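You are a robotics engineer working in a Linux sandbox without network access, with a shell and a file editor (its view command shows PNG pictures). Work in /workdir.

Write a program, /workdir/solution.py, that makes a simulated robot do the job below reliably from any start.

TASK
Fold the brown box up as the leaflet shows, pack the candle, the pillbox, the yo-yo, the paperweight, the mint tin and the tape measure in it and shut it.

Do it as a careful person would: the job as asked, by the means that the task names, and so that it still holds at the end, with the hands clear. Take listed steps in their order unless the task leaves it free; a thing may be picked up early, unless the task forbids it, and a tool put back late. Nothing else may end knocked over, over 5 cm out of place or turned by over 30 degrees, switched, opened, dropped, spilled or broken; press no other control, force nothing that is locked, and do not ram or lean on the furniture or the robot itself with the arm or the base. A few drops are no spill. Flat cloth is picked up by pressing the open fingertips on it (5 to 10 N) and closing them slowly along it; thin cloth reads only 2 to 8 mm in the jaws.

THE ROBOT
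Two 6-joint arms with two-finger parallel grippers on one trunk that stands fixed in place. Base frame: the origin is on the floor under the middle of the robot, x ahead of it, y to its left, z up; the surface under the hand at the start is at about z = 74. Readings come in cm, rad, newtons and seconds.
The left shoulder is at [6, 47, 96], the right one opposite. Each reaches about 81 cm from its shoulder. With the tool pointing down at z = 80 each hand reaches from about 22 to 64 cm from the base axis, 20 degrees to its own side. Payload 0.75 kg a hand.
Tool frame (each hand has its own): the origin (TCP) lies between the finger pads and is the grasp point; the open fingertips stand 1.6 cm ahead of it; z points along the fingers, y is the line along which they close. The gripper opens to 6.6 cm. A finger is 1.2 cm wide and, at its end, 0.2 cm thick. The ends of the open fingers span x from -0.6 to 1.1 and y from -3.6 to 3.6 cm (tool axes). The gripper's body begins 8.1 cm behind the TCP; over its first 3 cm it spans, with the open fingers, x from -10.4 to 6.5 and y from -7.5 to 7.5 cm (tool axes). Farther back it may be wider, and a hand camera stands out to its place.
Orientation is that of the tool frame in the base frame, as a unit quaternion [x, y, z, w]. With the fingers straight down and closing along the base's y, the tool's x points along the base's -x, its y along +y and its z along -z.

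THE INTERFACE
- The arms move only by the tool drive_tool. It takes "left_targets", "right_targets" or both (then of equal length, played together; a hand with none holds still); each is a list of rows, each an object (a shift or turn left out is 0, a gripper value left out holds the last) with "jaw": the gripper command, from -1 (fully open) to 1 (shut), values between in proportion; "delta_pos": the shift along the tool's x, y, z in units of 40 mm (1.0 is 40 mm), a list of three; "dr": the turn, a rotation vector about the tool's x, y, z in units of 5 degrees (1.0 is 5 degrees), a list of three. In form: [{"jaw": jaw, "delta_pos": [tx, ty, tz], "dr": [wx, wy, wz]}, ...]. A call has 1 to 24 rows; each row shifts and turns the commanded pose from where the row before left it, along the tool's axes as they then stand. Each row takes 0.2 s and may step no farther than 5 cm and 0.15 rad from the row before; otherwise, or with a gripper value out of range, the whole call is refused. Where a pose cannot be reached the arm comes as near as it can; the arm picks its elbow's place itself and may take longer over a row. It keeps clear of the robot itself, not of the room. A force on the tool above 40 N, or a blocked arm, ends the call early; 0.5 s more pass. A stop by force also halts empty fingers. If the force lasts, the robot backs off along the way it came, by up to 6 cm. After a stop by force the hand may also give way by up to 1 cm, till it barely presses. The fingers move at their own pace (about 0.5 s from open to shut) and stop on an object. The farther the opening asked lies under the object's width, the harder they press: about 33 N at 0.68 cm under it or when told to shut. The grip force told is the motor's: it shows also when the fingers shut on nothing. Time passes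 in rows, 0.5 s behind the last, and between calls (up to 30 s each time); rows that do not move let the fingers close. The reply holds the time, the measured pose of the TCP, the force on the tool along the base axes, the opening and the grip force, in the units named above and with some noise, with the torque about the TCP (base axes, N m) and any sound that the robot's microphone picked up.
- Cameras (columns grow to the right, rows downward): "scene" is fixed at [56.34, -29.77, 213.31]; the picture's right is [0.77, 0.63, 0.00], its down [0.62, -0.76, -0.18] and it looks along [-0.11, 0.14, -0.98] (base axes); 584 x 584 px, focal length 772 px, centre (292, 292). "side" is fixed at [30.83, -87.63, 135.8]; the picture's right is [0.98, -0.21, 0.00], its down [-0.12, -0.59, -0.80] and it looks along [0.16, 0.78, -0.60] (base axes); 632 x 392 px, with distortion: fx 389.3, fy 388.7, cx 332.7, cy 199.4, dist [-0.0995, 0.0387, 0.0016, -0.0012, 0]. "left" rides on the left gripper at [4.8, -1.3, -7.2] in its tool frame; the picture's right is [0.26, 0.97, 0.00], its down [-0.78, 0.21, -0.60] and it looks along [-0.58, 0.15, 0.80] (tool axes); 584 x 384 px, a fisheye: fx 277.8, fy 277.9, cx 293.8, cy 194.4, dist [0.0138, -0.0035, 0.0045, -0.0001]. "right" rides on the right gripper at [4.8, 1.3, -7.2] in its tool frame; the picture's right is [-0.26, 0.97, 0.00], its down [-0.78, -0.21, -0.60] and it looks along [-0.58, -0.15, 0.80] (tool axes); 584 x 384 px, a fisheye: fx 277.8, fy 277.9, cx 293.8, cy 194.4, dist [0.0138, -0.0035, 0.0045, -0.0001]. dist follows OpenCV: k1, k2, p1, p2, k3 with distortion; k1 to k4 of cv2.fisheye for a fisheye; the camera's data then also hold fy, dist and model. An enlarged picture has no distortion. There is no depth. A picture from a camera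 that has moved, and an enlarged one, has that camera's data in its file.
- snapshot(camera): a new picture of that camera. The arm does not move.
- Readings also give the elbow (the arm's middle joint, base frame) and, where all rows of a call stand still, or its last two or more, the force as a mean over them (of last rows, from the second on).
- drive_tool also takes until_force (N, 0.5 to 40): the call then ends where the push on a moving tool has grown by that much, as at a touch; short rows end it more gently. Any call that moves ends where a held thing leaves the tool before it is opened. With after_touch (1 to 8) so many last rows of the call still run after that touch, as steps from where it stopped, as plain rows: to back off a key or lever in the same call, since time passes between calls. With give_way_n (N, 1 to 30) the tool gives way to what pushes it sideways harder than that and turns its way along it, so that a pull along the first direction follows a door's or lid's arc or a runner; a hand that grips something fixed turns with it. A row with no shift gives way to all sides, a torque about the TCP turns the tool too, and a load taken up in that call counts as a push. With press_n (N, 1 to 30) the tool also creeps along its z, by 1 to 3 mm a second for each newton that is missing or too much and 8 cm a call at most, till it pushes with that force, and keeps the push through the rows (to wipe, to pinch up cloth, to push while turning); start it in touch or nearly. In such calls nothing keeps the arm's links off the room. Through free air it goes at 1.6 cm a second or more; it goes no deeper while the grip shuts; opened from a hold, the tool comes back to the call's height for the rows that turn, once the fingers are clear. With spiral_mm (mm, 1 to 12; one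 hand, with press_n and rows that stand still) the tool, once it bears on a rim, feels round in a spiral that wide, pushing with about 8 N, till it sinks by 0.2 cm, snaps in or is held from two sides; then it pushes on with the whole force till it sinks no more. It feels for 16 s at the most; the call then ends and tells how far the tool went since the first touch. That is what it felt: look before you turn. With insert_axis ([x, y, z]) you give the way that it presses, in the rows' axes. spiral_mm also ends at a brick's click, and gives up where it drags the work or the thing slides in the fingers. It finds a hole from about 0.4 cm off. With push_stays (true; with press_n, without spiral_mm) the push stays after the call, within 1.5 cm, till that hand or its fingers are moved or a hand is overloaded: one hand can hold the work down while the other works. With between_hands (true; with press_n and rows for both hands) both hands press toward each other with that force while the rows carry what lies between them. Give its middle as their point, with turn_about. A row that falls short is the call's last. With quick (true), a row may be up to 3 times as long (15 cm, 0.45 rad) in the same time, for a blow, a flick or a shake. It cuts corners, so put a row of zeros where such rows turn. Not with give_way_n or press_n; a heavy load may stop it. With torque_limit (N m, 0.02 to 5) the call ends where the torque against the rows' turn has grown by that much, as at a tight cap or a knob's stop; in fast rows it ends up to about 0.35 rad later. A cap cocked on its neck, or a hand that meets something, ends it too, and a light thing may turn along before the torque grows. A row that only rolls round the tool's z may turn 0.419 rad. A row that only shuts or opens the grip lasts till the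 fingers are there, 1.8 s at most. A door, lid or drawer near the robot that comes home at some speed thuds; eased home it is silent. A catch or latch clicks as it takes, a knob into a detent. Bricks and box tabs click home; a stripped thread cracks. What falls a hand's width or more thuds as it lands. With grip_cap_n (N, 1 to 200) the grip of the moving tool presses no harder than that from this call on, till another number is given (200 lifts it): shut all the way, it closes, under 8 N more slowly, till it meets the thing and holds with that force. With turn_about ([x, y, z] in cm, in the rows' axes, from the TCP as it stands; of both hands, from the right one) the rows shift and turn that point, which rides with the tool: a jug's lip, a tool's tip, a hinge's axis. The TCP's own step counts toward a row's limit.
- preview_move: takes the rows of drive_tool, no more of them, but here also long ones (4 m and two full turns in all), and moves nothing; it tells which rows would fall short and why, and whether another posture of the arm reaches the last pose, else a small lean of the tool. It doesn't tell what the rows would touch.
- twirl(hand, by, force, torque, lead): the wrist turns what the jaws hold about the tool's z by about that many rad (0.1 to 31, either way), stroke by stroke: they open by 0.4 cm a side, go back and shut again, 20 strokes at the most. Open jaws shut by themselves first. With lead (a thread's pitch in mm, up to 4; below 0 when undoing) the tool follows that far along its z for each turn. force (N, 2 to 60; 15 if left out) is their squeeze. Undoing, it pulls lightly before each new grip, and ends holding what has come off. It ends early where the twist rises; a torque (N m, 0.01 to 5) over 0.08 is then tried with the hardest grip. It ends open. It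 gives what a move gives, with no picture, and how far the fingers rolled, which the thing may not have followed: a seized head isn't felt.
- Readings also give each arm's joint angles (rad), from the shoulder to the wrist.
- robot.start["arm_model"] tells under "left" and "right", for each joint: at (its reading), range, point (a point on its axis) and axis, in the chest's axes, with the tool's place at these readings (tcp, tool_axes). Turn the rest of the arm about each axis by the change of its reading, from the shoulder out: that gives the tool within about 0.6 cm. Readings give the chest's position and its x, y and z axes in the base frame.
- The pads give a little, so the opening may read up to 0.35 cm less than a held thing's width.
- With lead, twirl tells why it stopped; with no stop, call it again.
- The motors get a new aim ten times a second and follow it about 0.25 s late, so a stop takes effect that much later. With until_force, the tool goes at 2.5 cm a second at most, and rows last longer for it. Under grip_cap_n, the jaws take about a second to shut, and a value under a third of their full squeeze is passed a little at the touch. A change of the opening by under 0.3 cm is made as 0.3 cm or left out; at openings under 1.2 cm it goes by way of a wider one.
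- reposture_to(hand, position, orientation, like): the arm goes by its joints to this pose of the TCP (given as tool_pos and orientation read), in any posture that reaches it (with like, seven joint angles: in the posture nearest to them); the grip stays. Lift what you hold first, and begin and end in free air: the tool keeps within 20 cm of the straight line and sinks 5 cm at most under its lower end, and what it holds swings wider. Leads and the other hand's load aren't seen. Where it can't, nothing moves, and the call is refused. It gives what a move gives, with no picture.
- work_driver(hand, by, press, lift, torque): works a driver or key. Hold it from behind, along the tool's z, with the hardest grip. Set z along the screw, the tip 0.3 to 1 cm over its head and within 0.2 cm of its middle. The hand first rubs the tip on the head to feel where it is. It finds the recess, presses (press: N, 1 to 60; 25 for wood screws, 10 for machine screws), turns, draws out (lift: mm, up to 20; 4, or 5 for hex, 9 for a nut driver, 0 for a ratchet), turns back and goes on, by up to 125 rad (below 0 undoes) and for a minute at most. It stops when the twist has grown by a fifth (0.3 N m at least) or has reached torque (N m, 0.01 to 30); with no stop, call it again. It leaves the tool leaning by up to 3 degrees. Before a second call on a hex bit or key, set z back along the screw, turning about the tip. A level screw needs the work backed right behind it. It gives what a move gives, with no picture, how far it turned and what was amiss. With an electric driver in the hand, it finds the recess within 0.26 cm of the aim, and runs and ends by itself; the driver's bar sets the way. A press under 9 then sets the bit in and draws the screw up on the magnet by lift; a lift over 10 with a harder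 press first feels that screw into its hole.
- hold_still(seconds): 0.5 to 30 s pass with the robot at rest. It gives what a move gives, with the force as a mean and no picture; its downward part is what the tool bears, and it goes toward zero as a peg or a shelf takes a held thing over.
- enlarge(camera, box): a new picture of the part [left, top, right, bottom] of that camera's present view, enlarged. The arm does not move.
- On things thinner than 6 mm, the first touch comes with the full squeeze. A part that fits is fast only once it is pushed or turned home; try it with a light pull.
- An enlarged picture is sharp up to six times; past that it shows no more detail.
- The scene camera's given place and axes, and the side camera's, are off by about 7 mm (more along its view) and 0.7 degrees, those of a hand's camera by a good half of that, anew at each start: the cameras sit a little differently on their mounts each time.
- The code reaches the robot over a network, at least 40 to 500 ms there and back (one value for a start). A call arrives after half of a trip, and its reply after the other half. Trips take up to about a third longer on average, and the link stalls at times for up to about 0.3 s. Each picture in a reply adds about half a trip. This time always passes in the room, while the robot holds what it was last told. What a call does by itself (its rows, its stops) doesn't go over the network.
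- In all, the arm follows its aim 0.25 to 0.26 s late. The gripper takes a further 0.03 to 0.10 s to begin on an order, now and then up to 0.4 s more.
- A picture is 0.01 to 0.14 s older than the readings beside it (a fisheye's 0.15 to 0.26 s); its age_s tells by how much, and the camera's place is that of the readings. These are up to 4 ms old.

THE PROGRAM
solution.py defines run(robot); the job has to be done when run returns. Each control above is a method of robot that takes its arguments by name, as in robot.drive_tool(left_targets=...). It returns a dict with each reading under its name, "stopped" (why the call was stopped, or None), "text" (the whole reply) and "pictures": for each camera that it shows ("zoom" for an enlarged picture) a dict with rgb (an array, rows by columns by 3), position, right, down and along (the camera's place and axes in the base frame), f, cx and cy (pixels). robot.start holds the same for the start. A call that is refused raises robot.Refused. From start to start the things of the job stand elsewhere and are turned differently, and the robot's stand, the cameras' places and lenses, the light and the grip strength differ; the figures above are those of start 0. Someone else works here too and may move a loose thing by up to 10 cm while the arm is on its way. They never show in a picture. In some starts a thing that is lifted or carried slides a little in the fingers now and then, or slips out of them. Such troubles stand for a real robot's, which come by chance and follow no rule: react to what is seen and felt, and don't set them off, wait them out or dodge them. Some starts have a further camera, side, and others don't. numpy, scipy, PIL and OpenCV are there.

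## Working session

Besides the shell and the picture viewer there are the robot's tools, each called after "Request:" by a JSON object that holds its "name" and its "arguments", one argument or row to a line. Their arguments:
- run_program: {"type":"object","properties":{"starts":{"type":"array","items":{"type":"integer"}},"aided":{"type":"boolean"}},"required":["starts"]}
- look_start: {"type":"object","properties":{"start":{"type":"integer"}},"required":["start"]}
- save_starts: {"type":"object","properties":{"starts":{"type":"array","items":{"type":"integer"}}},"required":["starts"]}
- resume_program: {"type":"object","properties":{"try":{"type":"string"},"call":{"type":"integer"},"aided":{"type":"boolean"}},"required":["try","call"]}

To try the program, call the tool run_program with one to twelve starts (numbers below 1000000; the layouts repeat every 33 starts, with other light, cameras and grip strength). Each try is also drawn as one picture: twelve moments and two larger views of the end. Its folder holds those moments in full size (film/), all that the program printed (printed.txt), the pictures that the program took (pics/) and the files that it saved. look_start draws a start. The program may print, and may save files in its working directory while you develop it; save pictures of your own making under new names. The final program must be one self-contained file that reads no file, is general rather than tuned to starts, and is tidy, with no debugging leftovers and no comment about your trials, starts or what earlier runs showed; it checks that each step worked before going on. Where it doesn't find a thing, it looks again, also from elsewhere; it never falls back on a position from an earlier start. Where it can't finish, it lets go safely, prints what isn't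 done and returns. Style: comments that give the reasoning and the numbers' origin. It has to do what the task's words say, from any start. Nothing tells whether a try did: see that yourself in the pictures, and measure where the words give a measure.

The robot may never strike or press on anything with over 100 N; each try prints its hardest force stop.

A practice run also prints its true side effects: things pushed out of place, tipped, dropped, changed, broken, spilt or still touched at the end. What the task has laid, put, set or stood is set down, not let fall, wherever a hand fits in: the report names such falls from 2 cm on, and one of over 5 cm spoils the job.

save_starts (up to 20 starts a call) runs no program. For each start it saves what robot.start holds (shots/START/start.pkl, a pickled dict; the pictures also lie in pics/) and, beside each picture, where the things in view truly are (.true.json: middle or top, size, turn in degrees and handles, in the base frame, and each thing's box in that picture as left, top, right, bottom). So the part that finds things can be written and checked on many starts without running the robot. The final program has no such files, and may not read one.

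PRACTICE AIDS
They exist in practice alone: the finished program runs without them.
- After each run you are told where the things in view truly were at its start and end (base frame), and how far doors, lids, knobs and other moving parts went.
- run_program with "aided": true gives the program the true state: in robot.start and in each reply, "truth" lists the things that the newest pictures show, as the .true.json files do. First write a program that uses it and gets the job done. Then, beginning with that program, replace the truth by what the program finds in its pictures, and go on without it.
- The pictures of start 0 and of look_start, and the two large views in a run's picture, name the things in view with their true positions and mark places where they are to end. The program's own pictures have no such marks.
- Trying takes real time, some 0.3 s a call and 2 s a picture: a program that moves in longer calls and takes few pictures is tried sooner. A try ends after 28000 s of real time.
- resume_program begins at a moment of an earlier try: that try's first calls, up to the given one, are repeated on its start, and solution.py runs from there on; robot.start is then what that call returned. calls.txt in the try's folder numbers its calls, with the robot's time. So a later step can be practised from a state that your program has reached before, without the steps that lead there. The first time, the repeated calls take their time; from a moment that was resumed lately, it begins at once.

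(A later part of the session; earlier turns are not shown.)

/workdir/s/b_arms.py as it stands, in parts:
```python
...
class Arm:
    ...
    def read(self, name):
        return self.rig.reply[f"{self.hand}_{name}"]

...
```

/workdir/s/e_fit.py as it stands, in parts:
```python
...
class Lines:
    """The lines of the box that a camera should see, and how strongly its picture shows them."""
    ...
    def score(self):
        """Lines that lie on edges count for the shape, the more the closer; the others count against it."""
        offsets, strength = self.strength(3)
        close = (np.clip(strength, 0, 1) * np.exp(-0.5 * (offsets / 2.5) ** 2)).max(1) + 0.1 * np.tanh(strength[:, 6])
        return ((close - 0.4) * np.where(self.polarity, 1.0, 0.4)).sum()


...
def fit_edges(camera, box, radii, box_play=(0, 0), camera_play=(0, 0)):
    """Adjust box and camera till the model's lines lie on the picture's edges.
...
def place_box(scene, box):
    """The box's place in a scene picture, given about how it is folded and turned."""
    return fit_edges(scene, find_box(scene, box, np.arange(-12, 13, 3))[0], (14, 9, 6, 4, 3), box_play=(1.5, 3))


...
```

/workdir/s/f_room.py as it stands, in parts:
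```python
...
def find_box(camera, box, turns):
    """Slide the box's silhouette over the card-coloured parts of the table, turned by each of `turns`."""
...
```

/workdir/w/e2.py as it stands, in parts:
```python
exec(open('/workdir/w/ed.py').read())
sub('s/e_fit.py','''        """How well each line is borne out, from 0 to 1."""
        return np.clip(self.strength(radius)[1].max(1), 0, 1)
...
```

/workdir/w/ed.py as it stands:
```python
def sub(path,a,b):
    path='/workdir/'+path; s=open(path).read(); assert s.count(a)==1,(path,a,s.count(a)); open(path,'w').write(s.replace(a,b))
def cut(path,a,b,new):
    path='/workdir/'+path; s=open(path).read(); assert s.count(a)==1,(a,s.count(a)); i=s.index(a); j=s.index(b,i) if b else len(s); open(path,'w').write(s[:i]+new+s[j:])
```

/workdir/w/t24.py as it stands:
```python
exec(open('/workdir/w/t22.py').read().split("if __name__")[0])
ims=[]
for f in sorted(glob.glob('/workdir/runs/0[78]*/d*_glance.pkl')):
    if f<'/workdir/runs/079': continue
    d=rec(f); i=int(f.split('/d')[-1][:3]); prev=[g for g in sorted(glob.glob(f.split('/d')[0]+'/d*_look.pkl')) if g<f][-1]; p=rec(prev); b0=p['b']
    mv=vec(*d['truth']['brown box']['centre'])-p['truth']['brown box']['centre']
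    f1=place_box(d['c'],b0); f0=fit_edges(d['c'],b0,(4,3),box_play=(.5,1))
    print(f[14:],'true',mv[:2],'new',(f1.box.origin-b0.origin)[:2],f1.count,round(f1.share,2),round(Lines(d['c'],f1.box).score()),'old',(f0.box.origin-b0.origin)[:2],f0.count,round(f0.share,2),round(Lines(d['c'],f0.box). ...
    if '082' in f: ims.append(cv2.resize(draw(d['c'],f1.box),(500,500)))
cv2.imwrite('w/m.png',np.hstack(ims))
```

```bash
cd /workdir && cat s/b_arms.py; cat w/dev.py
```

```text
# -------------------------------------------------------------------------------------------------- motion

class Snag(Exception):
    """A move ended early; the step backs off, looks and tries again."""


class Unfinished(Exception):
    """A step cannot be done."""


class Rig:
    """The robot, its newest readings and its two arms."""

    def __init__(self, robot):
        self.robot, self.reply, self.clicks = robot, robot.start, 0
        self.right, self.left = Arm(self, "right"), Arm(self, "left")
        self.arms = (self.right, self.left)

    def call(self, control, **arguments):
        self.reply = {**self.reply, **getattr(self.robot, control)(**arguments)}      # pictures come without readings
        for line in re.findall(r"heard:.*", self.reply["text"]):
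            self.clicks += line.count("click")
        return self.reply

    def picture(self, camera, room, part=None):
        if part is None:
            picture = self.call("snapshot", camera=camera)["pictures"][camera]
        else:
            picture = self.call("enlarge", camera=camera, box=[int(k) for k in part])["pictures"]["zoom"]
        return Camera(picture, self.bodies(), room)

    def bodies(self):
        return np.concatenate([arm.body() for arm in self.arms])


class Arm:
    """Moves a hand to true poses: it allows for the joints' zero errors, their friction and the wanted push."""

    def __init__(self, rig, hand):
        self.rig, self.hand = rig, hand
        self.zero = np.zeros(6)         # true joint angles less their readings
        self.mount = np.zeros(6)        # error of the hand camera's given place and axes
        self.way = np.zeros(6)          # side of its dead band that each joint stands on, -1 to 1
        self.trim = np.zeros(3)         # shift of the aim that the last goal turned out to need
        self.push = np.zeros(3)         # force to exert, base axes
        self.opening, self.cap, self.cap_sent = WIDE, 200, 200
        self.sent = self.command()      # the commanded pose, from which rows count
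        self.goal, self.aimed = self.pose(), self.joints()
        self.in_step = True             # whether `sent` is known to be what the robot holds
        self.loaded = False             # whether it carries a thing

    def read(self, name):
        return self.rig.reply[f"{self.hand}_{name}"]

    def reading(self):
        return Pose(vec(*self.read("tool_pos")), Rotation.from_quat(self.read("orientation")).as_matrix())

    def joints(self):
        return vec(*self.read("joint angles"))[[0, 1, 3, 4, 5, 6]]      # the third reading is no real joint

    def pose(self):
        """The true pose; the tool reading adds the digits that the rounded joint readings lack."""
        q = self.joints()
        return forward(self.hand, q + self.zero).shifted(self.reading().p - forward(self.hand, q).p)

    def command(self):
        """The commanded pose, as the readings betray it: the hand hangs below it, 0.13 cm less for each newton."""
        here = self.reading()
        q = inverse(self.hand, here.p, here.R)
        return forward(self.hand, q - sag_of(self.hand, q)).shifted(-0.13 * self.read("ft_force")[2] * UP)

    def body(self):
        return body_of(self.hand, self.joints() + self.zero, self.read("width"))

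    def is_up(self):
        return self.pose().tips[2] > TABLE + 8

    def sweep(self, pose):
        """Balls that cover the arm on its way to `pose`."""
        return np.concatenate([body_of(self.hand, q) for q in np.linspace(self.joints(), self.solve(pose), 5)])

    def solve(self, pose):
        q = inverse(self.hand, pose.p, pose.R)
        if np.isnan(q).any():
            raise Snag(f"a pose is out of the {self.hand} arm's reach")
        return q

    def aim(self, pose):
        """The pose to command so that the hand comes to `pose` and pushes as asked."""
        q = self.solve(pose.shifted(self.trim))
        self.way = np.clip(self.way + (q - self.aimed) / 0.0012, -1, 1)
        p, _, points, axes = linkage(self.hand, q)
        give = SOFTNESS * (np.cross(axes, p - points) @ self.push) / 100
        # While pressing, the shoulder's dead band must stay taken up toward the push, or the push is lost.
        self.way[1] = np.clip(self.way[1] + give[1] / 0.003, -1, 1)
        sag = sag_of(self.hand, q)
        friction = (DEAD_BAND + DEAD_BAND_PER_SAG * abs(sag)) * self.way
        self.goal, self.aimed = pose.opened(None), q
        return forward(self.hand, np.clip(q - self.zero - sag + friction + give, *(JOINT_RANGE + (0.01, -0.01)).T))

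    def stations_to(self, pose, last, quick):
        """The commanded poses, a row apart, that lead from the command `last` to `pose`."""
        aim = self.aim(pose)
        if pose.opening is not None:
            self.opening = pose.opening
        shift, twist = aim.p - last.p, rotation_vector(last.R.T @ aim.R)
        count = int(max(np.linalg.norm(shift) / 4.8, np.linalg.norm(twist) / 0.148) / (3 if quick else 1)) + 1
        return [Pose(last.p + shift * k, last.R @ spin(twist * k), self.opening)
                for k in np.arange(1, count + 1) / count]

    def follow(self, poses, quick=False):
        """Pass through the poses, about one to a row."""
        poses = list(poses)
        for pose in poses:
            self.solve(pose.shifted(self.trim))
        while poses:
            stations, owners = [], []
            while poses and len(stations) < 20:
                more = self.stations_to(poses[0], stations[-1] if stations else self.sent, quick)
                stations += more
                owners += [poses.pop(0)] * len(more)
            for first in range(0, len(stations), 24):
                row = self.send(stations[first:first + 24], quick)
                if row is not None:
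                    poses = owners[first + row:] + poses
                    self.aimed = self.joints() + self.zero
                    break

    def send(self, stations, quick):
        """Drive through the stations. Returns the one to go on from if a harmless stop broke the call off."""
        rows = [{"jaw": float(np.clip(1 - 2 * b.opening / WIDE, -1, 1)), "delta_pos": list((b.p - a.p) @ a.R / 4),
                 "dr": list(np.degrees(rotation_vector(a.R.T @ b.R)) / 5)}
                for a, b in zip([self.sent] + stations, stations)]
        options = {"quick": True} if quick else {}
        if self.cap != self.cap_sent:
            options["grip_cap_n"] = self.cap_sent = self.cap
        reply = self.rig.call("drive_tool", **{f"{self.hand}_targets": rows}, **options)
        short = re.search(r"out of reach.*", reply["text"])       # a row that falls short is the call's last
        trouble = reply["stopped"] or (short and short[0])
        where = re.search(r"row (\d+)", trouble or "")
        row = min(int(where[1]) if where else len(rows), len(rows)) - 1
        self.sent = stations[row]
        if not trouble:
            return None
        self.opening = self.sent.opening
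        if not reply["stopped"]:
            self.in_step = False
            raise Snag(f"the {self.hand} hand fell short")
        # Any stop sets the command of both hands to where they stand, and so ends their pushes.
        for arm in self.rig.arms:
            arm.sent = arm.command()
        if "left the tool" in trouble and not self.loaded:
            # A flap that slides out of a pinch is part of folding it.
            for arm in self.rig.arms:
                if arm is not self and arm.push.any():
                    arm.stay()
            return row
        for arm in self.rig.arms:
            arm.stand()
        raise Snag(re.split(r"[;(]", trouble.split(": ", 1)[-1])[0].strip())

    def stand(self):
        """Take the present pose as the goal."""
        self.goal, self.aimed = self.pose(), self.joints() + self.zero
        self.push, self.trim = np.zeros(3), np.zeros(3)

    def straight(self, *stops, step=3.0, start=None):
        """Poses on straight lines through the stops."""
        poses, last = [], start or self.goal
        for stop in stops:
            shift, twist = stop.p - last.p, rotation_vector(last.R.T @ stop.R)
            count = int(max(np.linalg.norm(shift) / step, np.linalg.norm(twist) / min(0.11, step / 20))) + 1
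            poses += [Pose(last.p + shift * k, last.R @ spin(twist * k), stop.opening)
                      for k in np.arange(1, count + 1) / count]
            last = stop
        return poses

    def line(self, *stops, step=3.0):
        self.follow(self.straight(*stops, step=step))

    def travel(self, pose, height=9.0):
        """Go up till the fingertips are `height` over the table, across by the joints, and down to `pose`."""
        def lifted(k):
            return eased(self.hand, k.shifted(UP * max(0.0, TABLE + height - k.tips[2])), spare=-0.25)

        start, end = lifted(self.goal), lifted(pose)
        self.trim = self.trim / 2
        a, b = self.solve(start), self.solve(end)
        count = int(max(abs(b - a)[:3].sum() / 0.1, abs(b - a)[3:].max() / 0.3)) + 1
        across = [forward(self.hand, a + (b - a) * k / count).opened(pose.opening) for k in range(1, count + 1)]
        # Quick rows cut corners unless a still row stands in each; the last lets the arm come to rest.
        rise = self.straight(start) + [start] if np.linalg.norm(start.p - self.goal.p) > 0.3 else []
        drop = [end] + self.straight(pose, start=end) if np.linalg.norm(end.p - pose.p) > 0.3 else []
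        self.follow(rise + across + drop + [pose], quick=True)

    def stay(self, rows=1):
        self.follow([self.goal] * rows)

    def settle(self, within=0.1, tries=3):
        """Close the gap that friction leaves between goal and pose."""
        for _ in range(tries):
            gap = self.goal.p - self.pose().p
            if np.linalg.norm(gap) <= within:
                return
            self.trim = np.clip(self.trim + 0.8 * gap, -0.7, 0.7)       # a larger gap is a contact, not friction
            self.stay()

    def bear(self, reading):
        """Press down till the force reads so much; about 10 N of that is the shoulder's friction."""
        self.push = -UP * max(reading - 14, 4)
        self.stay(2)
        for _ in range(4):
            if self.pose().p[2] < self.goal.p[2] - 0.9:
                raise Snag("the fingertips found nothing to press on")
            missing = reading - self.read("ft_force")[2]
            if missing < 2.5:
                return
            self.push = self.push - UP * min(missing, 13) * 0.9
            self.stay(2)

    def ease_off(self):
        """Press less where the force nears the 40 N at which the robot stops."""
        excess = np.linalg.norm(self.read("ft_force")) - 29
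        self.push = self.push * np.clip(1 - excess / max(np.linalg.norm(self.push), 1), 0.6, 1)

    def unload(self, rise=0.0):
        """End the push before the hand moves on, or it would drag the card along."""
        if self.push.any() or rise:
            self.push = np.zeros(3)
            self.follow([self.goal.shifted(rise * UP)] * 2)

    def grip(self, opening, cap=200):
        self.opening, self.cap = opening, cap
        self.stay(2)
        return self.read("width")

    def back_off(self):
        """Let go and draw the fingers out along their own length, from wherever a move ended."""
        self.stand()
        here, self.cap = self.pose(), 200
        if here.tips[2] < TABLE + 14:
            # Opening a rolled hand jabs its lower fingertip downward, where it can stick in the card.
            up = here.shifted((0.3 + abs(here.R[2, 1])) * UP)
            up, out = up.opened(min(self.read("width") + 1.5, WIDE)), up.shifted(-3 * here.R[:, 2])
            for stops in ([up.opened(None)] * 2, [up] * 2, [eased(self.hand, out)], [eased(self.hand, out.shifted(7 * UP))]):
                with contextlib.suppress(Snag):     # each part of the way out is worth trying
                    self.line(*stops)
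        if not self.in_step:
            # A row that fell short leaves the command unknown; a move by the joints sets it to the reading.
            here = self.reading()
            self.rig.call("reposture_to", hand=self.hand, position=list(here.p + UP),
                          orientation=list(Rotation.from_matrix(here.R).as_quat()), like=self.read("joint angles"))
            self.sent, self.in_step = self.command(), True
            self.stand()


# =============================================================== DEV
import pickle, builtins, traceback, time, os
np.set_printoptions(precision=2, suppress=True, linewidth=200)
_log = open('out.txt', 'w')
def print(*a): builtins.print(*a, file=_log, flush=True)
def tname(h): return 'brown box ' + h.replace('far', 'left').replace('near', 'right').replace('wing', 'lid wing').replace('tuck', 'lid flap')
def short(h): return {'front wall': 'F', 'wall top': 'T', 'inner wall': 'I', 'back wall': 'B', 'lid': 'L', 'tuck': 'K'}.get(h) or ''.join(w[0] for w in h.split())
_call = Rig.call
def call(self, control, **k):
    r = _call(self, control, **k); self.n = getattr(self, 'n', 0) + 1
    if 'truth' in r:
        self.newest = {x['name'] for x in r['truth']}; self.truth = {**getattr(self, 'truth', {}), **{x['name']: x for x in r['truth']}}
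    if control == 'drive_tool' and r.get('stopped'): print('   STOP', self.n, r['stopped'][11:70]); builtins.print('STOP', r['stopped'], file=_trace)
    if 'out of reach' in r['text']: print('   ', self.n, [l[:200] for l in r['text'].split('\n') if 'out of reach' in l])
    for l in re.findall(r'heard:.*', r['text']): print('   ', self.n, l[:80])
    return r
Rig.call = call
_trace = open('trace.txt', 'w'); JOB = []
def extra(arm, b, goal):
    T = getattr(arm.rig, 'truth', None); st = getattr(JOB[0], 'step', None)
    if not T or 'brown box' not in T: return []
    h = st.hinges[-1] if st and st.hinges else 'lid'
    return ['r', (np.degrees(rotation_vector(arm.pose().R @ goal.R.T)) @ b.R).round(1), 'box', b.local(vec(*T['brown box']['centre']))[:2].round(1), T['brown box'].get('tilt'), T.get(tname(h), {}).get('now')]
_send = Arm.send
def send(self, rows, quick):
    goal = self.goal
    try: return _send(self, rows, quick)
    finally:
        b = JOB[0].box; builtins.print(self.rig.n, f'{self.rig.reply["time_s"]:.0f}', self.hand[0], len(rows), 'Q' * quick, b.local(goal.tips), 'e', (self.pose().tips - goal.tips) @ b.R, 'F', vec(*self.read('ft_force')).round(), f'p{np.linalg.norm(self.push):.0f} w{self.opening:.1f}/{self.read("width")} f{self.read("finger_force")}',
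            *extra(self, b, goal), 'way', self.way.round().astype(int), 't', self.trim.round(1), file=_trace, flush=True)
Arm.send = send
_pic = Rig.picture
def picture(self, camera, room, part=None):
    c = _pic(self, camera, room, part); c.raw = dict(next(iter(self.reply['pictures'].values()))); c.name = camera; return c
Rig.picture = picture
def keep(c): return dict(raw=c.raw, p=c.p, R=c.R, bodies=c.bodies, name=c.name)
def plain(b): return (b.origin, b.yaw, dict(b.angles))
ARM = ('zero', 'mount', 'way', 'trim', 'aimed', 'push', 'opening', 'cap', 'cap_sent', 'in_step')
class Dev(Job):
    def __init__(self, robot):
        JOB.append(self); self.k = 0; self.tb = None; self.data = None
        if not RESUME:
            super().__init__(robot); self.whole.raw = robot.start['pictures']['scene']; self.whole.name = 'scene'; self.rig.n = 0
            self.rig.truth = {x['name']: x for x in robot.start.get('truth', [])}; return
        s = pickle.load(open('/workdir/runs/' + RESUME, 'rb')); robot.start['pictures'] = {'scene': s['whole']['raw']}
        super().__init__(robot); cam = lambda d: Camera(d['raw'], d['bodies']).placed(d['p'], d['R'])
        self.whole = cam(s['whole']); self.whole.raw = s['whole']['raw']; self.whole.name = 'scene'
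        self.box, self.blank = Box(*s['box']), Box(*s['blank']); self.tb = s['tb']; self.saved = s['overviews']
        self.overviews = [cam(d) for d in s['overviews']]; self.map_room()
        names = [k.name for k in self.steps]; self.steps = self.steps[[k[:7] if s['step'][:7] == 'packing' or FROM else k for k in names].index(FROM[:7] or (s['step'][:7] if s['step'][:7] == 'packing' else s['step'])):]
        self.rig.n, self.rig.truth, self.rig.clicks = s['n'], s['truth'], s['clicks']
        for h, a in self.arms.items():
            a.__dict__.update(s[h][0]); a.sent, a.goal = Pose(*s[h][1]), Pose(*s[h][2])
    def mark(self, step):
        s = dict(whole=keep(self.whole), box=plain(self.box), blank=plain(self.blank), tb=self.tb, step=step.name, n=self.rig.n, truth=self.rig.truth, clicks=self.rig.clicks,
                 overviews=self.saved if RESUME else [keep(c) for c in self.overviews])
        for h, a in self.arms.items(): s[h] = ({k: getattr(a, k) for k in ARM}, tuple(a.sent), tuple(a.goal))
        pickle.dump(s, open(f'state_{self.rig.n}.pkl', 'wb'))
    def true_box(self):
        T = self.rig.truth; t = T['brown box']; b = Box((*t['centre'][:2], TABLE), t['yaw'] % 360 - 180, {h: T.get(tname(h), {}).get('now', 0) for h in HINGES})
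        if tname('lid') in T:
            p = b.local(vec(*T[tname('lid')]['pivot'])); a = np.degrees(np.arctan2(p[2] - .15, -8.65 - p[1])); b.angles['back wall'] = a if a > 4 else 0
        return b
    def store(self, kind, c, **more):
        self.k += 1
        pickle.dump(dict(kind=kind, cam=keep(c), box=plain(self.box), truth=self.rig.truth, newest=getattr(self.rig, 'newest', None), n=self.rig.n, tb=self.tb, **more), open(f'd{self.k:03d}_{kind}.pkl', 'wb'))
    def scene(self, points=None):
        self.last = super().scene(points); return self.last
    def hand_view(self, arm):
        r = super().hand_view(arm); self.slant = r[0]; return r
    def look(self, hinges=()):
        before = plain(self.box)
        try: super().look(hinges)
        finally: self.store('look', self.last, before=before, hinges=hinges, slant=keep(self.slant))
        A = self.box.angles; t = self.true_box() if self.rig.truth else None
        fr = lambda h: t and tname('lid' if h == 'back wall' else h) in self.rig.newest
        off = lambda h: fr(h) and abs(t.angles[h] - A[h]) > 3
        print(f'  look {self.rig.n} t{self.rig.reply["time_s"]:.0f}', self.box.origin[:2].round(1), round(self.box.yaw), *(['err', np.r_[self.box.origin[:2] - t.origin[:2], self.box.yaw - t.yaw].round(1)] if t and VERBOSE else []),
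              ' '.join(f'{short(h)}{A[h]:.0f}' + (f'/{t.angles[h]:.0f}' if fr(h) else '') for h in HINGES if h in hinges or abs(A[h] - before[2][h]) > 3 or off(h)))
    def box_has_moved(self):
        b = self.box; m = super().box_has_moved()
        if m: print('   glance', self.rig.n, (self.box.origin - b.origin)[:2], self.box.yaw - b.yaw); self.store('glance', self.last)
        return m
    def find_things(self):
        self.mark(self.step); F = super().find_things(); self.store('things', self.last); T = self.rig.truth
        print('  things', ' '.join(f'{k.name[:4]}' + ('?' if k.name not in F else (str(self.box.local(F[k.name].foot)[:2].round(1)) if self.box.holds(F[k.name].foot) or VERBOSE > 1 else '') + (f' e{e:.1f}' if (e := np.linalg.norm(F[k.name].foot[:2] - T[k.name]['centre'][:2]) if k.name in T else 0) > .6 else '')) for k in KINDS))
        return F
    def note(self, text):
        if text[:4] == 'lift': return print(text[4:])
        if not self.rig.truth: return
        c = self.rig.picture('scene', None, self.whole.frame_round(self.box.point(vec(0, 3, 5) + np.array([[-12, -10, 0], [12, 10, 0], [-12, 10, 0], [12, -10, 0]])))); t = self.true_box()
        print('    ', text, ' '.join(f'{short(h)}{t.angles[h]:.0f}' for h in HINGES if tname(h) in self.rig.newest or h == 'back wall'), self.box.local(t.origin)[:2].round(1), 'tilt', self.rig.truth['brown box'].get('tilt'),
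              'err', (self.right.pose().p - self.right.goal.p).round(1), self.box.local(self.left.pose().tips).round(1))
    def calibrate(self, arm):
        super().calibrate(arm); print('cal', arm.hand, len(self.sightings), np.degrees(arm.zero), arm.mount[:3], 't', self.rig.reply['time_s'])
    def prepare(self):
        if not RESUME: super().prepare()
        self.begun = True
    def way(self, need):
        w = super().way(need); e = place_of(self.room, self.box).ease(need.hand, need.ways[w])[0]
        if e < .4 or w != next(iter(need.ways)): print('   way', need.hand[0], w, round(e, 1))
        return w
    def work_through(self, step, later):
        self.mark(step); print('STEP', self.rig.n, step.name)
        if UNTIL and step.name.startswith(UNTIL): raise SystemExit
        self.snags = 0; self.step = step
        if RESUME and FROM[:8] == 'packing+' and isinstance(step, Pack): step.set_in = {k.name for k in KINDS[:int(FROM[8:] or 6)]}
        super().work_through(step, later)
    def attempt(self, work, hinges=()):
        def w():
            try: work()
            except Snag:
                self.snags = getattr(self, 'snags', 0) + 1
                if self.snags > (6 if isinstance(getattr(self, 'step', 0), Pack) else 2) and VERBOSE > 1: print(traceback.format_exc()[-500:]); raise SystemExit
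                raise
        super().attempt(w, hinges)
_carry = Carry.run
def carry_run(self, job, place): print('  carry to', place.origin[:2], place.yaw); _carry(self, job, place)
Carry.run = carry_run
_take = Pack.take
def take(self, job, thing, move):
    R = move.pick.R; print('  move', job.rig.n, thing.kind.name, move.hand, thing.foot[:2].round(1), '->', move.put.tips[:2].round(1), 'pitch', round(np.degrees(np.arccos(min(-R[2, 2], 1)))), 'packs' * move.packs)
    try: m = _take(self, job, thing, move)
    finally: job.store('hand', job.slant, thing=(thing.kind.name, thing.foot, thing.heading))
    print('     seen', (m.pick.p - move.pick.p)[:2], 'w', job.arms[move.hand].read('width')); return m
Pack.take = take
_slide = Pack.slide
def slide(job, a, b): print('  slide', job.rig.n, job.box.local(a.tips).round(1), job.box.local(b.tips).round(1)); _slide(job, a, b)
Pack.slide = staticmethod(slide)
def run(robot):
    try: Dev(robot).run()
    except SystemExit: pass
    except Exception: print(traceback.format_exc()[-900:])
def front_note(job, text, save=False):
    c = job.rig.picture('scene', None, job.whole.frame_round(job.box.point(np.array([[-10, 7, 2], [10, 10, 5.]])), 2)); T = job.rig.truth
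    print('    ', text, ' '.join(f'{short(h)}{T[tname(h)]["now"]:.0f}' for h in HINGES if tname(h) in job.rig.newest), 'w', job.left.read('width'), job.left.read('finger_force'), 'tips', job.box.local(job.left.pose().tips), 'box', job.box.local(vec(*T['brown box']['centre'])))
```

```bash
cd /workdir && python3 - <<'E'
exec(open('w/ed.py').read())
sub('s/e_fit.py','''    return fit_edges(scene, find_box(scene, box, np.arange(-12, 13, 3))[0], (14, 9, 6, 4, 3), box_play=(1.5, 3))
''','''    anew = fit_edges(scene, find_box(scene, box, np.arange(-12, 13, 3))[0], (14, 9, 6, 4, 3), box_play=(1.5, 3))
    # Where the arms hide much, a wrong place can match the silhouette; the old place then fits the lines better.
    unmoved = fit_edges(scene, box, (4, 3), box_play=(0.5, 1))
    return max(anew, unmoved, key=lambda fit: Lines(scene, fit.box).score())
''')
E
python3 w/t24.py 2>&1 | tail -30; cat s/g_steps.py
```

```text
079_start10/d044_glance.pkl true [0. 0.] new [ 0.07 -0.  ] 105 0.73 96 old [ 0.07 -0.  ] 105 0.73 96
079_start9/d081_glance.pkl true [0. 0.] new [-0.    0.05] 79 0.85 81 old [-0.    0.05] 79 0.85 81
079_start9/d082_glance.pkl true [0. 0.] new [-0.06  0.01] 122 0.63 98 old [-0.06  0.01] 122 0.63 98
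079_start9/d083_glance.pkl true [0. 0.] new [-0.01  0.05] 79 0.84 81 old [-0.01  0.05] 79 0.84 81
082_start12/d021_glance.pkl true [0. 0.] new [-0.05 -0.05] 157 0.96 183 old [-0.05 -0.05] 157 0.96 183
082_start12/d022_glance.pkl true [0. 0.] new [-0.05 -0.03] 154 0.95 187 old [-0.05 -0.03] 154 0.95 187
082_start12/d023_glance.pkl true [0. 0.] new [-0.03 -0.04] 160 0.96 189 old [-0.03 -0.04] 160 0.96 189


# ------------------------------------------------------------------------------------------- folding steps
# All poses here are in the box frame. A step tells what room it needs, works, and is judged by the next look.

class Step:
    name = ""
    hinges = ()     # creases that the step may change a lot, in the order in which to look for them
    tries = 4

    def done(self, job):
        raise NotImplementedError

    def will_do(self, job):
        """Whether the job can go on although the tries are used up."""
        return False

    def needs(self, box):
        raise NotImplementedError

    def run(self, job):
        raise NotImplementedError


def blend(keys, count):
    """`count` + 1 rows spread evenly through a table of key rows."""
    places = np.linspace(0, len(keys) - 1, count + 1)
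    return np.array([np.interp(places, range(len(keys)), column) for column in np.transpose(keys)]).T


def tipped(degrees):
    """Fingers pointing down and by this much toward the box's front."""
    return vec(0, sin(degrees), -cos(degrees))


class Pin:
    """A hand that holds the box down by pressing on a spot of it."""

    def __init__(self, hand, spot, pitches, opening):
        # The fingers close across the box, which turns the hand's bulky side away from the other hand.
        self.need = Need(hand, {k: [hand_at(spot, tipped(k), SIDE[hand] * X, opening)] for k in pitches})

    def press(self, job, glance=False):
        arm, pose = job.arms[self.need.hand], self.need.ways[job.way(self.need)][0]
        job.hover(arm, pose, glance=glance)
        arm.line(job.world(pose), step=1.5)
        arm.bear(23)


class Flap(NamedTuple):
    hinge: np.ndarray
    out: np.ndarray
    length: float
    sign: int


FLAPS = {"far side": Flap(PANELS["far side"].hinge, X, 4.55, -1),
         "near side": Flap(PANELS["near side"].hinge, -X, 4.55, 1),
         "far wing": Flap(PANELS["far wing"].hinge, X, 3.79, -1),
         "near wing": Flap(PANELS["near wing"].hinge, -X, 3.79, 1),
         "tuck": Flap(PANELS["tuck"].hinge, -Y, 3.74, -1),
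         "wall top": Flap(vec(0, 13.5, CARD / 2), Y, 4.62, 1)}      # its two creases act as one


def bend_of(box):
    return box.angles["wall top"] + box.angles["inner wall"]


def resting(bent):
    """The angle to which a crease springs back after it was bent so far."""
    return max(0.55 * bent - 4.6, 0)


class Fold(Step):
    """Fold a flap with one hand: the inner fingertip holds the card down, the outer finger folds."""
    tries = 10
    ROLL = 48           # the hand rolls outward no farther, or its finger rail meets the table
    PAD_LEAN = 6        # a finger's inner face falls back from its tip by this angle

    def __init__(self, hinge, wanted, least, bend_to):
        """The flap is to rest at `wanted` degrees, for which it is bent to `bend_to`."""
        self.name, self.hinges, self.flap = f"folding the {hinge}", (hinge,), FLAPS[hinge]
        self.wanted, self.least, self.bend_to = wanted, least, bend_to
        self.felt = 0.0         # where the flap rests, going by how far the jaws carried it
        self.deeper = 0.02      # by how much the outer fingertip is pressed in farther than the inner one
        flap, signs = self.flap, (self.flap.sign, -self.flap.sign)
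        self.lifting = Need("right", {
            (sign, lean, top): [self.pose(0.8, k, flap.length + 0.8, sign, lean) for k in (-6, top / 2, top)]
            for lean in (0, 10, -10) for top in (45, 40) for sign in signs})
        self.pinching = Need("right", {(sign, lean): [self.pose(*k, sign, lean) for k in (
            (1.5, 0, WIDE), (1.5, 24, 5.5), (1.5, self.ROLL, 5), (3.9, 0, WIDE), (3.9, self.ROLL, 1))]
            for sign in signs for lean in (0, 10, -10, 18, -18)})

    def angle(self, box):
        """Pictures tell small angles only to about 10 degrees; there the feel decides, unless they belie it."""
        seen = bend_of(box) if self.hinges == ("wall top",) else box.angles[self.hinges[0]]
        return seen if seen >= 30 else self.felt if self.felt < 40 else 0.0

    def done(self, job):
        return self.angle(job.box) >= self.wanted

    def will_do(self, job):
        return self.angle(job.box) >= self.least

    def lies_flat(self, box):
        return self.angle(box) < 9      # the edge is then too low for a pad to get under it

    def needs(self, box):
        return [self.lifting, self.pinching] if self.lies_flat(box) else [self.pinching]

    def run(self, job):
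        (self.lift if self.lies_flat(job.box) else self.pinch)(job, job.right)

    def pose(self, inset, roll, width, sign, lean, opening=None, rise=0.0):
        """The inner fingertip stands `inset` inside the crease."""
        tip = self.flap.hinge - self.flap.out * inset + UP * CARD / 2
        # A fingertip that rolls or leans stands on its edge or corner, a little higher.
        raised = tip + UP * (rise + 0.15 * sin(roll) + 0.6 * abs(sin(lean)))
        return straddle(raised, self.flap.out, roll, width, sign, opening).pitched(lean * sign, tip)

    def lift(self, job, arm):
        """Pinch the flat flap between its cut edge and a fingertip inside its crease, and roll it up."""
        sign, lean, top = job.way(self.lifting)
        width, self.felt = min(self.flap.length + 2.1, WIDE), 0.0
        # Both tips have to bear: the inner one to hold by friction, the outer one to get all of the 3 mm edge.
        step_down = CARD - 0.03 + self.deeper
        roll = -np.degrees(step_down / width)

        def pose(roll, gap=width, opening=None, rise=0.0):
            inset = (width + gap) / 2 - self.flap.length - 0.45     # the outer tip starts 0.45 cm off the edge
            return job.world(self.pose(inset, roll, gap, sign, lean, opening, rise + max(-sin(roll) * gap - CARD, 0)))

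        job.hover(arm, job.box.own(pose(roll, opening=width)))
        arm.line(pose(roll, rise=0.6))
        arm.settle()
        arm.push = -5 * UP
        arm.line(pose(roll), step=0.4)
        arm.bear(27)
        for _ in range(2):
            roll -= np.degrees(step_down / width + sign * arm.pose().R[2, 1])
            arm.follow([pose(roll)] * 2)
        # A weaker grip lets the edge slip from the outer tip, a harder one drags the inner tip over the card.
        held = arm.grip(0, cap=11)
        job.note(f"lift H{held}")
        if self.hinges == ("wall top",) and held < self.flap.length + 0.4:
            self.deeper -= 0.03     # the inner wall's crease must not break first; the other would then stay flat
            raise Snag("the inner fingertip slid over the crease")
        # The crease resists most just before it breaks, and more so if hurried, so the first rows are short.
        for goal, rows in ((4, 3), (14, 4), (22, 2), (30, 2), (top, 3)):
            arm.ease_off()
            arm.follow(pose(k, held) for k in np.linspace(roll, goal, rows + 1)[1:])
            roll = goal
            job.note(f"lift{arm.read('width'):.1f}/{arm.read('ft_force')[2]:.0f}")
            if arm.read("width") < min(held, self.flap.length + 0.5) - 0.5 - roll / 60:
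                break
            self.felt = resting(1.3 * (roll + 3))       # the flap is a shorter lever than the pinch, and turns more
        if self.felt < 5 and self.hinges != ("wall top",):
            self.deeper = min(self.deeper + 0.02, 0.06)
        arm.unload(rise=0.5)
        arm.cap = 200
        arm.follow(job.world(self.pose(0, k, gap, sign, lean, gap, 0.6))
                   for k, gap in blend([(roll, arm.read("width")), (min(roll, 10), WIDE)], 4)[1:])

    def pinch_plan(self, inset, start):
        """Rows of flap angle, hand roll and opening that keep the flap's edge on one spot of the outer pad."""
        def outer_face(angle):      # root, direction and edge, seen from the inner fingertip
            way = vec(cos(angle), sin(angle))
            root = vec(inset + way[1] * CARD / 2, -(way[0] + 1) * CARD / 2)
            return root, way, root + self.flap.length * way

        spot, roll, rows = min(outer_face(start)[2][1], 2.2), 0.0, []
        for angle in np.linspace(start, self.bend_to, int(max(self.bend_to - start, 0) / 5) + 2):
            edge = outer_face(min(angle, 125))[2]
            follows = np.arctan2(edge[1], edge[0]) - np.arcsin(min(spot / np.linalg.norm(edge), 0.99))
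            roll = min(self.ROLL, max(roll, np.degrees(follows)))
            hand = np.array([(cos(roll), sin(roll)), (-sin(roll), cos(roll))])
            root, way, edge = (hand @ k for k in outer_face(angle))
            width = edge[0] - max(edge[1], 0) * np.tan(np.radians(self.PAD_LEAN))
            if root[1] < 0 < way[1] - 1e-3:     # past upright it is the fingertip that bears on the face
                width = max(width * (edge[1] > 0), root[0] - way[0] * root[1] / way[1])
            # With the flap nearly in line with the pinch, closing would only crush it.
            if rows and (width < 0.5 or (roll == self.ROLL and angle - roll < 42 and angle < 95)):
                break
            rows.append((angle, roll, width))
        return np.array(rows)

    def pinch(self, job, arm):
        """Stand the inner fingertip inside the crease and close the outer finger over the raised flap."""
        sign, lean = job.way(self.pinching)
        start, self.felt = min(self.angle(job.box), 100), 0.0
        inset = min(3.9, WIDE - 0.5 - self.flap.length * cos(start) - sin(start) * CARD / 2)
        plan = self.pinch_plan(inset, start)
        _, roll, width = plan[0]

        def pose(roll, width, opening, rise=0.0):
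            return self.pose(inset, roll, width, sign, lean, opening, rise)

        job.hover(arm, pose(roll, WIDE, WIDE))
        arm.line(job.world(pose(roll, WIDE, WIDE, 0.5)))
        arm.settle(0.12, 2)
        arm.push = -5 * UP
        arm.line(job.world(pose(roll, WIDE, WIDE)))
        arm.bear(22)
        arm.cap = 10
        arm.follow(job.world(pose(roll, *k)) for k in blend([(WIDE, WIDE), (width, width - 0.8)], 3)[1:])
        stalled = 0.4 + np.clip(arm.read("width") - width, 0, 0.5)      # the jaws may be off the plan from the start
        for first in range(1, len(plan), 5):
            # The jaws are asked for less than the plan so that they press; the flap holds them back by `lag`.
            part, lag = plan[first:first + 5], np.clip(arm.read("width") - arm.opening, 0, 0.8)
            asked = np.maximum(part[:, 2] - np.where(part[:, 0] < 100, 0.8, 0.3), 0)
            arm.cap = 10 if part[0, 0] < 100 else 20
            arm.ease_off()
            arm.follow(job.world(pose(roll, min(k + lag, width), k)) for (_, roll, width), k in zip(part, asked))
            angle, roll, width = part[-1]
            if arm.read("width") > width + stalled:
                break
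            if arm.read("finger_force") > 3:
                self.felt = resting(angle)
        arm.unload(rise=0.4)
        arm.cap = 200
        arm.follow(job.world(pose(roll, gap, gap, 0.4))
                   for roll, gap in blend([(roll, arm.read("width")), (15, WIDE)], 8)[1:])


class Ear(Step):
    """Turn an ear in: one fingertip stands on the floor and the other swings the ear round it.

    The outer finger leans away at first so that it pushes low; a push at the top would fold the side over."""
    # Heading of the outer finger, roll, opening, share of the lean.
    SWING = blend([(-38, 6, 6.6, 1), (-20, 5, 6.3, 1), (0, 4, 5.3, 0.75), (18, 4, 3.9, 0.33), (33, 4, 2.5, 0),
                   (40, 4, 1.0, 0)], 20)

    def __init__(self, end, place):
        self.name, self.hinges = f"turning the {end} {place} ear in", (f"{end} side", f"{end} {place} ear")
        self.along, self.inward = (Y if place == "front" else -Y), -ENDS[end] * X
        self.tip = self.along * 5.8 - self.inward * (HALF_WIDTH - 2.2) + UP * CARD
        self.need = Need("right", {(lean, sign): [self.pose(row, lean, sign) for row in self.SWING[::4]]
                                   for lean in (24, 20) for sign in (1, -1)})

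    def pose(self, row, lean, sign, width=None):
        heading, roll, planned, share = row
        tip, width = self.tip + UP * 0.5 * sin(lean * share), width or planned
        pose = straddle(tip, self.along * cos(heading) + self.inward * sin(heading), roll, width, sign, width)
        return pose.pitched(-lean * share * sign * self.inward[0] * self.along[1], tip)

    def done(self, job):
        return job.box.angles[self.hinges[1]] >= 55

    def will_do(self, job):
        return job.box.angles[self.hinges[1]] >= 42

    def needs(self, box):
        return [self.need]

    def run(self, job):
        arm, way = job.right, job.way(self.need)
        start, aside = self.pose(self.SWING[0], *way), 0.3 * self.along - 1.1 * self.inward
        job.hover(arm, start.shifted(aside))
        arm.line(job.world(start.shifted(aside + 0.6 * UP)))
        arm.line(job.world(start.shifted(0.5 * UP)), step=0.6)
        arm.settle(0.15, 2)
        arm.push = -5 * UP
        arm.line(job.world(start))
        arm.bear(21)
        arm.cap = 8
        for last in range(4, len(self.SWING), 4):
            arm.ease_off()
            arm.follow(job.world(self.pose(row, *way)) for row in self.SWING[last - 3:last + 1])
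            if arm.read("width") > self.SWING[last, 2] + 0.5:
                break
        arm.follow(job.world(self.pose(self.SWING[last - k], *way, min(WIDE, self.SWING[last, 2] + k)))
                   for k in range(1, 5))
        arm.cap = 200


FRONT_HINGE = PANELS["front wall"].hinge


class RaiseFront(Step):
    """The left finger gets under the bent-up inner wall and swings the whole strip up; the right pins the floor.

    It pushes 7.8 cm from the hinge, since a shorter lever bends the wall's top crease instead."""
    name, hinges = "raising the front wall", ("front wall",)

    def __init__(self):
        self.pin = Pin("right", vec(4, -2, CARD), (20,), 4)
        self.need = Need("left", {(roll, pitch): [self.pose(*k, pitch) for k in [(11.4, 2.5, -40), (10, 0.5, -40)]
                                                  + self.stroke(roll)[4::2] + self.retreat(roll)]
                                  for pitch in (0, -8, 8) for roll in (-12, -26, -40)})

    @staticmethod
    def stroke(roll):
        """Fingertip from the hinge (y, z) and the hand's roll, which ends as given."""
< truncated lines 301-393 >
...ide = self.hold(job.box.angles["near side"]).opened(3.5)
        job.hover(holder, side)
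        holder.line(job.world(side))
        holder.settle(0.15, 2)
        holder.grip(0)
        holder.line(job.world(self.hold(90)), step=1)
        holder.settle(0.15, 2)
        holder.push = -4 * UP
        holder.stay()
        (_, corner, end), _ = job.box.front_profile()
        if bend_of(job.box) < 65:
            start, over, down = (end[0] + 1.6, end[1] - 1.2, 4), self.OVER, self.DOWN
        else:       # a strip that sprang back from an earlier try already hangs over the box
            touch = corner + unit(end - corner) * 3.3
            start, over, down = (touch[0], touch[1] + 1.2, 5.2), [], [(-1.5, 5.8, 5.2), (-3, 4.6, 5.2)]
        job.hover(arm, self.pose(*start, pitch), rise=4, glance=False)
        arm.line(job.world(self.pose(*start, pitch)))
        arm.settle(0.2, 2)
        self.through(job, over, pitch, (0, -1.5, 0))
        for rows, push in ((down[:2], (0, -1, -3)), (down[2:] + self.IN[:1], (0, 0, -3)), (self.IN[1:], (0, 0, -3))):
            self.through(job, rows, pitch, push)
            if arm.pose().p[2] > arm.goal.p[2] + 1.1:
                self.leave(job, pitch)
                raise Snag("the inner wall does not go down")
        holder.unload()
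        holder.grip(4)

    def squeeze(self, job, pitch, x):
        """Returns whether the roll closed."""
        arm = job.left
        self.through(job, self.LOW, pitch, (0, 0, -3), x)
        for force in (8, 14):
            if arm.pose().p[2] > arm.goal.p[2] + 0.4:
                self.through(job, self.LOW[-1:], pitch, (0, 0, -force), x)
        self.through(job, self.SQUEEZE, pitch, (0, 0, 0), x)
        upright, closed = arm.goal, False
        for _ in range(5):
            # Rocking the hand lifts the inner wall off the floor a little, which frees the tabs.
            arm.line(upright.turned(turn(job.box.R @ X, -12), upright.tips), upright, step=0.8)
            closed = arm.grip(0) < self.THICK + 0.03
            if closed:
                # The squeeze has drawn the box to the hand.
                drawn = job.box.local(arm.pose().tips)[1] - (HALF_DEPTH - ROLL_TOP / 2)
                job.box = job.box.folded(ROLLED).moved(job.box.point(drawn * Y), job.box.yaw)
                break
        self.leave(job, pitch, x)
        return closed

    def leave(self, job, pitch, x=-2.0):
        """Open wide enough for the whole strip, which would wedge between the pads if it sprang back."""
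        height = max(job.box.local(job.left.pose().tips)[2], 1.0)
        job.left.push = np.zeros(3)
        job.left.line(*(eased(job.left.hand, job.world(self.pose(y, z, opening, pitch, x)), spare=-0.25)
                        for y, z, opening in ((-2.6, height, 4), (-5, height + 0.5, WIDE), (-4, 9, WIDE))), step=1.2)

    def seat(self, job, x):
        """Press on the roll with the fingertips' broad side across it."""
        arm, on_top = job.left, self.pressing.ways[job.way(self.pressing)][0].shifted(x * X)
        on_top = on_top.shifted(-0.28 * on_top.R[:, 0])     # the middle of a fingertip lies off the tool's axis
        job.hover(arm, on_top, rise=3, glance=False)
        arm.line(job.world(on_top.shifted(1.2 * UP)))
        arm.settle(0.12, 2)
        arm.line(job.world(on_top), step=0.5)
        for force in (18, 24, 30):
            arm.bear(force)
            if job.rig.clicks >= 2:
                break


class BackEars(Step):
    """Squeeze the back ears flat against the sides so that they rest square; half-way in they jam the back wall."""
    name, hinges = "squaring the back ears", ("far back ear", "near back ear")

    def __init__(self):
        self.pin = Pin("left", vec(0, 3, CARD), (-15, -22, -5), 3)
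        self.need = Need("right", {0: [self.pose(end, 2.6, y, 4.5) for end in ENDS for y in (-12, -6.4)]})

    @staticmethod
    def pose(end, inside, y, width):
        """The inner fingertip stands `inside` the side wall's crease."""
        return hand_at(vec(ENDS[end] * (HALF_WIDTH - inside + width / 2), y, 1.8), tipped(20), X, width)

    @staticmethod
    def open_ends(box, wanted):
        return [end for end in ENDS if box.angles[f"{end} back ear"] < wanted]

    def done(self, job):
        return not self.open_ends(job.box, 82)

    def will_do(self, job):
        return not self.open_ends(job.box, 72)

    def needs(self, box):
        return [self.pin.need, self.need]

    def run(self, job):
        arm, squeeze = job.right, blend([(2.6, -7, 4.5), (0.2, -6.4, 0.4)], 6)
        self.pin.press(job, glance=True)
        for end in self.open_ends(job.box, 82):
            job.hover(arm, self.pose(end, 2.6, -12, 4.5), glance=False)
            arm.line(job.world(self.pose(end, 2.6, -12, 4.5)))
            arm.settle(0.15, 2)
            arm.line(job.world(self.pose(end, *squeeze[0])), step=1)
            arm.cap = 15
            arm.follow(job.world(self.pose(end, *row)) for row in squeeze[1:])
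            arm.grip(0, cap=15)
            arm.follow([job.world(self.pose(end, *row)) for row in squeeze[::-1]]
                       + arm.straight(job.world(self.pose(end, 2.6, -10.5, 4.5)), step=0.6,
                                      start=job.world(self.pose(end, *squeeze[0]))))
            arm.cap = 200


BACK_HINGE = PANELS["back wall"].hinge


class RaiseBack(Step):
    """Swing back wall and lid upright by a wing, while the left hand pins the floor; they rest at about 30 degrees."""
    name, hinges = "raising the back wall", ("back wall",)

    def __init__(self):
        self.pin = Pin("left", vec(0, 3, CARD), (-15, -22, -5), 3)
        self.need = Need("right", {end: [self.pose(end, k) for k in (0, 45, 93)] for end in ENDS})

    @staticmethod
    def pose(end, angle):
        """The hand turns less than the wing, which slides round between the pads."""
        grip = BACK_HINGE + turn(X, -angle) @ (PANELS[f"{end} wing"].hinge + vec(0, 0.3, 1.55) - BACK_HINGE)
        return hand_at(grip, tipped(25 - 0.65 * angle), X)

    def done(self, job):
        return job.box.angles["back wall"] >= 22

    def needs(self, box):
        return [self.pin.need, self.need]

    def run(self, job):
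        arm, end, start = job.right, job.way(self.need), job.box.angles["back wall"]
        self.pin.press(job, glance=True)
        grip = self.pose(end, start).opened(3)
        job.hover(arm, grip.shifted(-4 * grip.R[:, 2]), rise=3, glance=False)
        arm.line(job.world(grip.shifted(-4 * grip.R[:, 2])), job.world(grip))
        arm.settle(0.15, 2)
        arm.grip(0, cap=10)
        arm.follow(job.world(self.pose(end, k)) for k in np.r_[np.linspace(start, 93, 22), np.linspace(93, 42, 12)])
        arm.grip(3)
        arm.line(arm.goal.shifted(-7 * arm.goal.R[:, 2]))
        job.box = job.box.folded({"back wall": 29})


def on_lid(back, lid, along, out=0.0):
    """The point `along` from the lid's hinge and `out` from its outer face, at these angles of back wall and lid."""
    way, outward = vec(0, -cos(back + lid), sin(back + lid)), vec(0, -sin(back + lid), -cos(back + lid))
    return BACK_HINGE + BACK_WALL * vec(0, -cos(back), sin(back)) + along * way + (out + CARD / 2) * outward


class Shut(Step):
    """The right hand pushes the lid over while the left pins the box. Then the right backs the box, and the left
    takes the lid's front corner between its fingertips and steers the tuck in.

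    The tuck has to be steered because it is left sprung: its push on the front wall is all that holds the lid."""
    name, hinges = "shutting the lid", ("back wall",)
    # Back wall, lid, where the front fingertip pushes, the hand's tilt and opening. In the last row the rear
    # fingertip has come to lie against the back wall.
    SWING = np.array([(25, 0, 15, 55, 1), (60, 4, 13.5, 55, 1), (88, 10, 11, 50, 2), (89, 35, 7, 45, 4.5),
                      (89, 55, 5, 42, 5.9), (89, 66, 5, 38.5, 5.95)])
    BACK, TUCK = 89, 110        # the tuck's edge clears the front wall by 1 cm at this angle

    def __init__(self):
        self.pin = Pin("left", vec(0, HALF_DEPTH - 0.3, RIM + 0.3), (-45,), 3)
        self.pushing = Need("right", {sign: [self.behind(self.SWING[0], sign)] + [self.pusher(*k, sign)
                                                                                 for k in self.SWING[1:]]
                                      for sign in (1, -1)})
        self.steering = Need("left", {sign: [self.presser(66, -5, 6, sign, 2), self.nest(72, 45, sign),
                                             self.nest(81, self.TUCK, sign), self.presser(91, -12, 5, sign)]
                                      for sign in (1, -1)})

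    @staticmethod
    def pusher(back, lid, along, tilt, opening, sign, off=0.0):
        return straddle(on_lid(back, lid, along, off), -Y, -tilt, opening, sign, opening)

    def behind(self, row, sign):
        return self.pusher(*row, sign, 1.5).shifted(-6 * Y)

    def presser(self, lid, roll, opening, sign, off=0.0):
        return straddle(on_lid(self.BACK, lid, LID - 2, off), Y, roll, opening, sign, opening)

    def nest(self, lid, tuck, sign):
        """One fingertip on the lid and the other on the tuck, 2.3 cm from its crease."""
        u, n = 2.3 * vec(cos(tuck), -sin(tuck)) + CARD / 2 * vec(sin(tuck), cos(tuck) - 1)
        _, y, z = on_lid(self.BACK, lid, LID + u, n) - on_lid(self.BACK, lid, LID - 2)
        return self.presser(lid, np.degrees(np.arctan2(z, y)), np.hypot(y, z), sign)

    @staticmethod
    def slope(box):
        return box.angles["back wall"] + box.angles["lid"]

    def done(self, job):
        return self.slope(job.box) >= 175

    def will_do(self, job):
        return self.slope(job.box) >= 171

    def needs(self, box):
        return [self.pin.need, self.pushing, self.steering]

    def run(self, job):
        if self.slope(job.box) > 162:       # the tuck is in, but not right down
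            sign = job.way(self.steering)
            job.hover(job.left, self.presser(81, -12, 5.5, sign), rise=3)
            self.press_home(job, sign)
        else:
            self.swing_over(job, job.right, job.way(self.pushing))
        job.box = job.box.folded({**TUCKED, "lid": 90})
        job.rig.call("hold_still", seconds=20)      # a lid that is not held springs open in this time

    def swing_over(self, job, arm, sign):
        back, lid = job.box.angles["back wall"], job.box.angles["lid"]
        if lid > 25:
            # A creased lid would bend before the back wall rose and jam its wings on the ears, so the
            # fingertips push at the corner first.
            keys = [(back, lid, 0.6, 55, 1.2), (self.BACK, lid, 0.6, 55, 1.2), self.SWING[-1]]
        else:
            start = [np.interp(back + lid, self.SWING[:, :2].sum(1), column) for column in self.SWING.T[2:]]
            keys = [(back, lid, *start)] + [(b, max(k, lid), *rest) for b, k, *rest in self.SWING if b + k > back + lid]
        swing = [job.world(self.pusher(*row, sign)) for a, b in zip(keys, keys[1:])
                 for row in blend([a, b], int(abs(np.subtract(b, a)) @ (0.2, 0.2, 0, 0, 1)) + 2)[1:]]
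        self.pin.press(job, glance=True)
        job.hover(arm, self.behind(keys[0], sign), rise=4, glance=False)
        behind = job.world(self.behind(keys[0], sign))
        arm.line(behind, job.world(self.pusher(*keys[0], sign, 1)))
        try:
            arm.follow(swing)
            arm.settle(0.1, 2)
            self.steer(job, job.left, job.way(self.steering))
        except Snag:
            # Let go of, the lid would spring against the hand and shove the box, so it is eased open again.
            job.left.back_off()
            reached = np.argmin([np.linalg.norm(pose.p - arm.pose().p) for pose in swing])
            arm.follow(swing[reached::-1])
            arm.line(behind)
            job.box = job.box.folded({"back wall": 45, "lid": 30})
            raise
        arm.line(arm.goal.shifted(-4 * arm.goal.R[:, 2]))

    def steer(self, job, arm, sign):
        arm.unload()
        arm.line(arm.goal.shifted(job.box.R @ vec(0, 7, 5)))
        clear = self.presser(66, -5, 6, sign, 2)
        arm.travel(job.world(clear.shifted(vec(0, 6, 1))), 10)
        arm.line(job.world(clear))
        arm.settle(0.15, 2)
        arm.line(job.world(self.presser(72, -5, 6, sign)), step=0.6)
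        job.note("taken")
        start = np.clip(job.box.angles["tuck"] - 12, 30, 70)
        arm.line(job.world(self.nest(72, start, sign)), step=0.6)
        arm.follow(job.world(self.nest(72, tuck, sign)) for tuck in np.linspace(start, self.TUCK, 12))
        arm.settle(0.1, 2)
        job.note("nested")
        # The outer finger comes to lie on the front wall at about 82 degrees; the lid goes on down as it lets go.
        arm.follow(job.world(self.nest(lid, self.TUCK, sign)) for lid in (*range(73, 84), 83))
        job.note("in")
        arm.line(job.world(self.presser(86, -12, 3, sign)), job.world(self.presser(86, -12, 5.5, sign)), step=0.6)
        self.press_home(job, sign)

    def press_home(self, job, sign):
        job.left.line(job.world(self.presser(91, -12, 5.5, sign)), step=0.4)
        job.note("down")
        job.rig.call("hold_still", seconds=10)      # the creases settle in this time
        job.left.line(job.world(self.presser(91, -12, 5.5, sign, 3)), step=0.6)
        job.note("left off")


class Carry:
    """Take the box to another place: by a side wall that stands, or by pressing on the floor and sliding it."""

    def __init__(self, box):
        ways = {}
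        for end, s in ENDS.items():
            angle = box.angles[f"{end} side"]
            grip = PANELS[f"{end} side"].hinge + 2.5 * vec(s * cos(angle), 0, sin(angle))
            ways.update({("grip", end, k): [hand_at(grip, -UP, k * X, 3)] for k in (-1, 1) if angle > 62})
        self.turns = bool(ways)     # a pressed blank drags on the table too much for the fingertips to turn it
        spots = () if ways else (0,) if max(box.angles[f"{end} side"] for end in ENDS) > 20 else (-5, -11, 2)
        ways.update({("press", y, k): [hand_at(vec(0, y, CARD), -UP, turn(UP, k) @ Y, 2.4)]
                     for y in spots for k in (0, 90, -90)})
        self.need = Need("right", ways)

    def run(self, job, place):
        arm, ways = job.right, self.need.ways
        both = Places(job.room, np.array([job.box.origin, place.origin]), vec(job.box.yaw, place.yaw))
        way = max(ways, key=lambda k: min(both.ease("right", ways[k]).min(), 0.5))
        pose = ways[way][0]
        job.hover(arm, pose)
        arm.line(job.world(pose), step=1.5)
        goal = place.world(pose.opened(None))
        if self.turns:
            arm.grip(0)
            goal = goal.shifted(place.R @ X * (ENDS[way[1]] * HALF_WIDTH - pose.tips[0]))       # the pads right the wall
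        else:
            arm.bear(19)
        job.box = place
        arm.line(goal, step=1)
        arm.settle(0.2)
        arm.unload()
        arm.grip(pose.opening)
```

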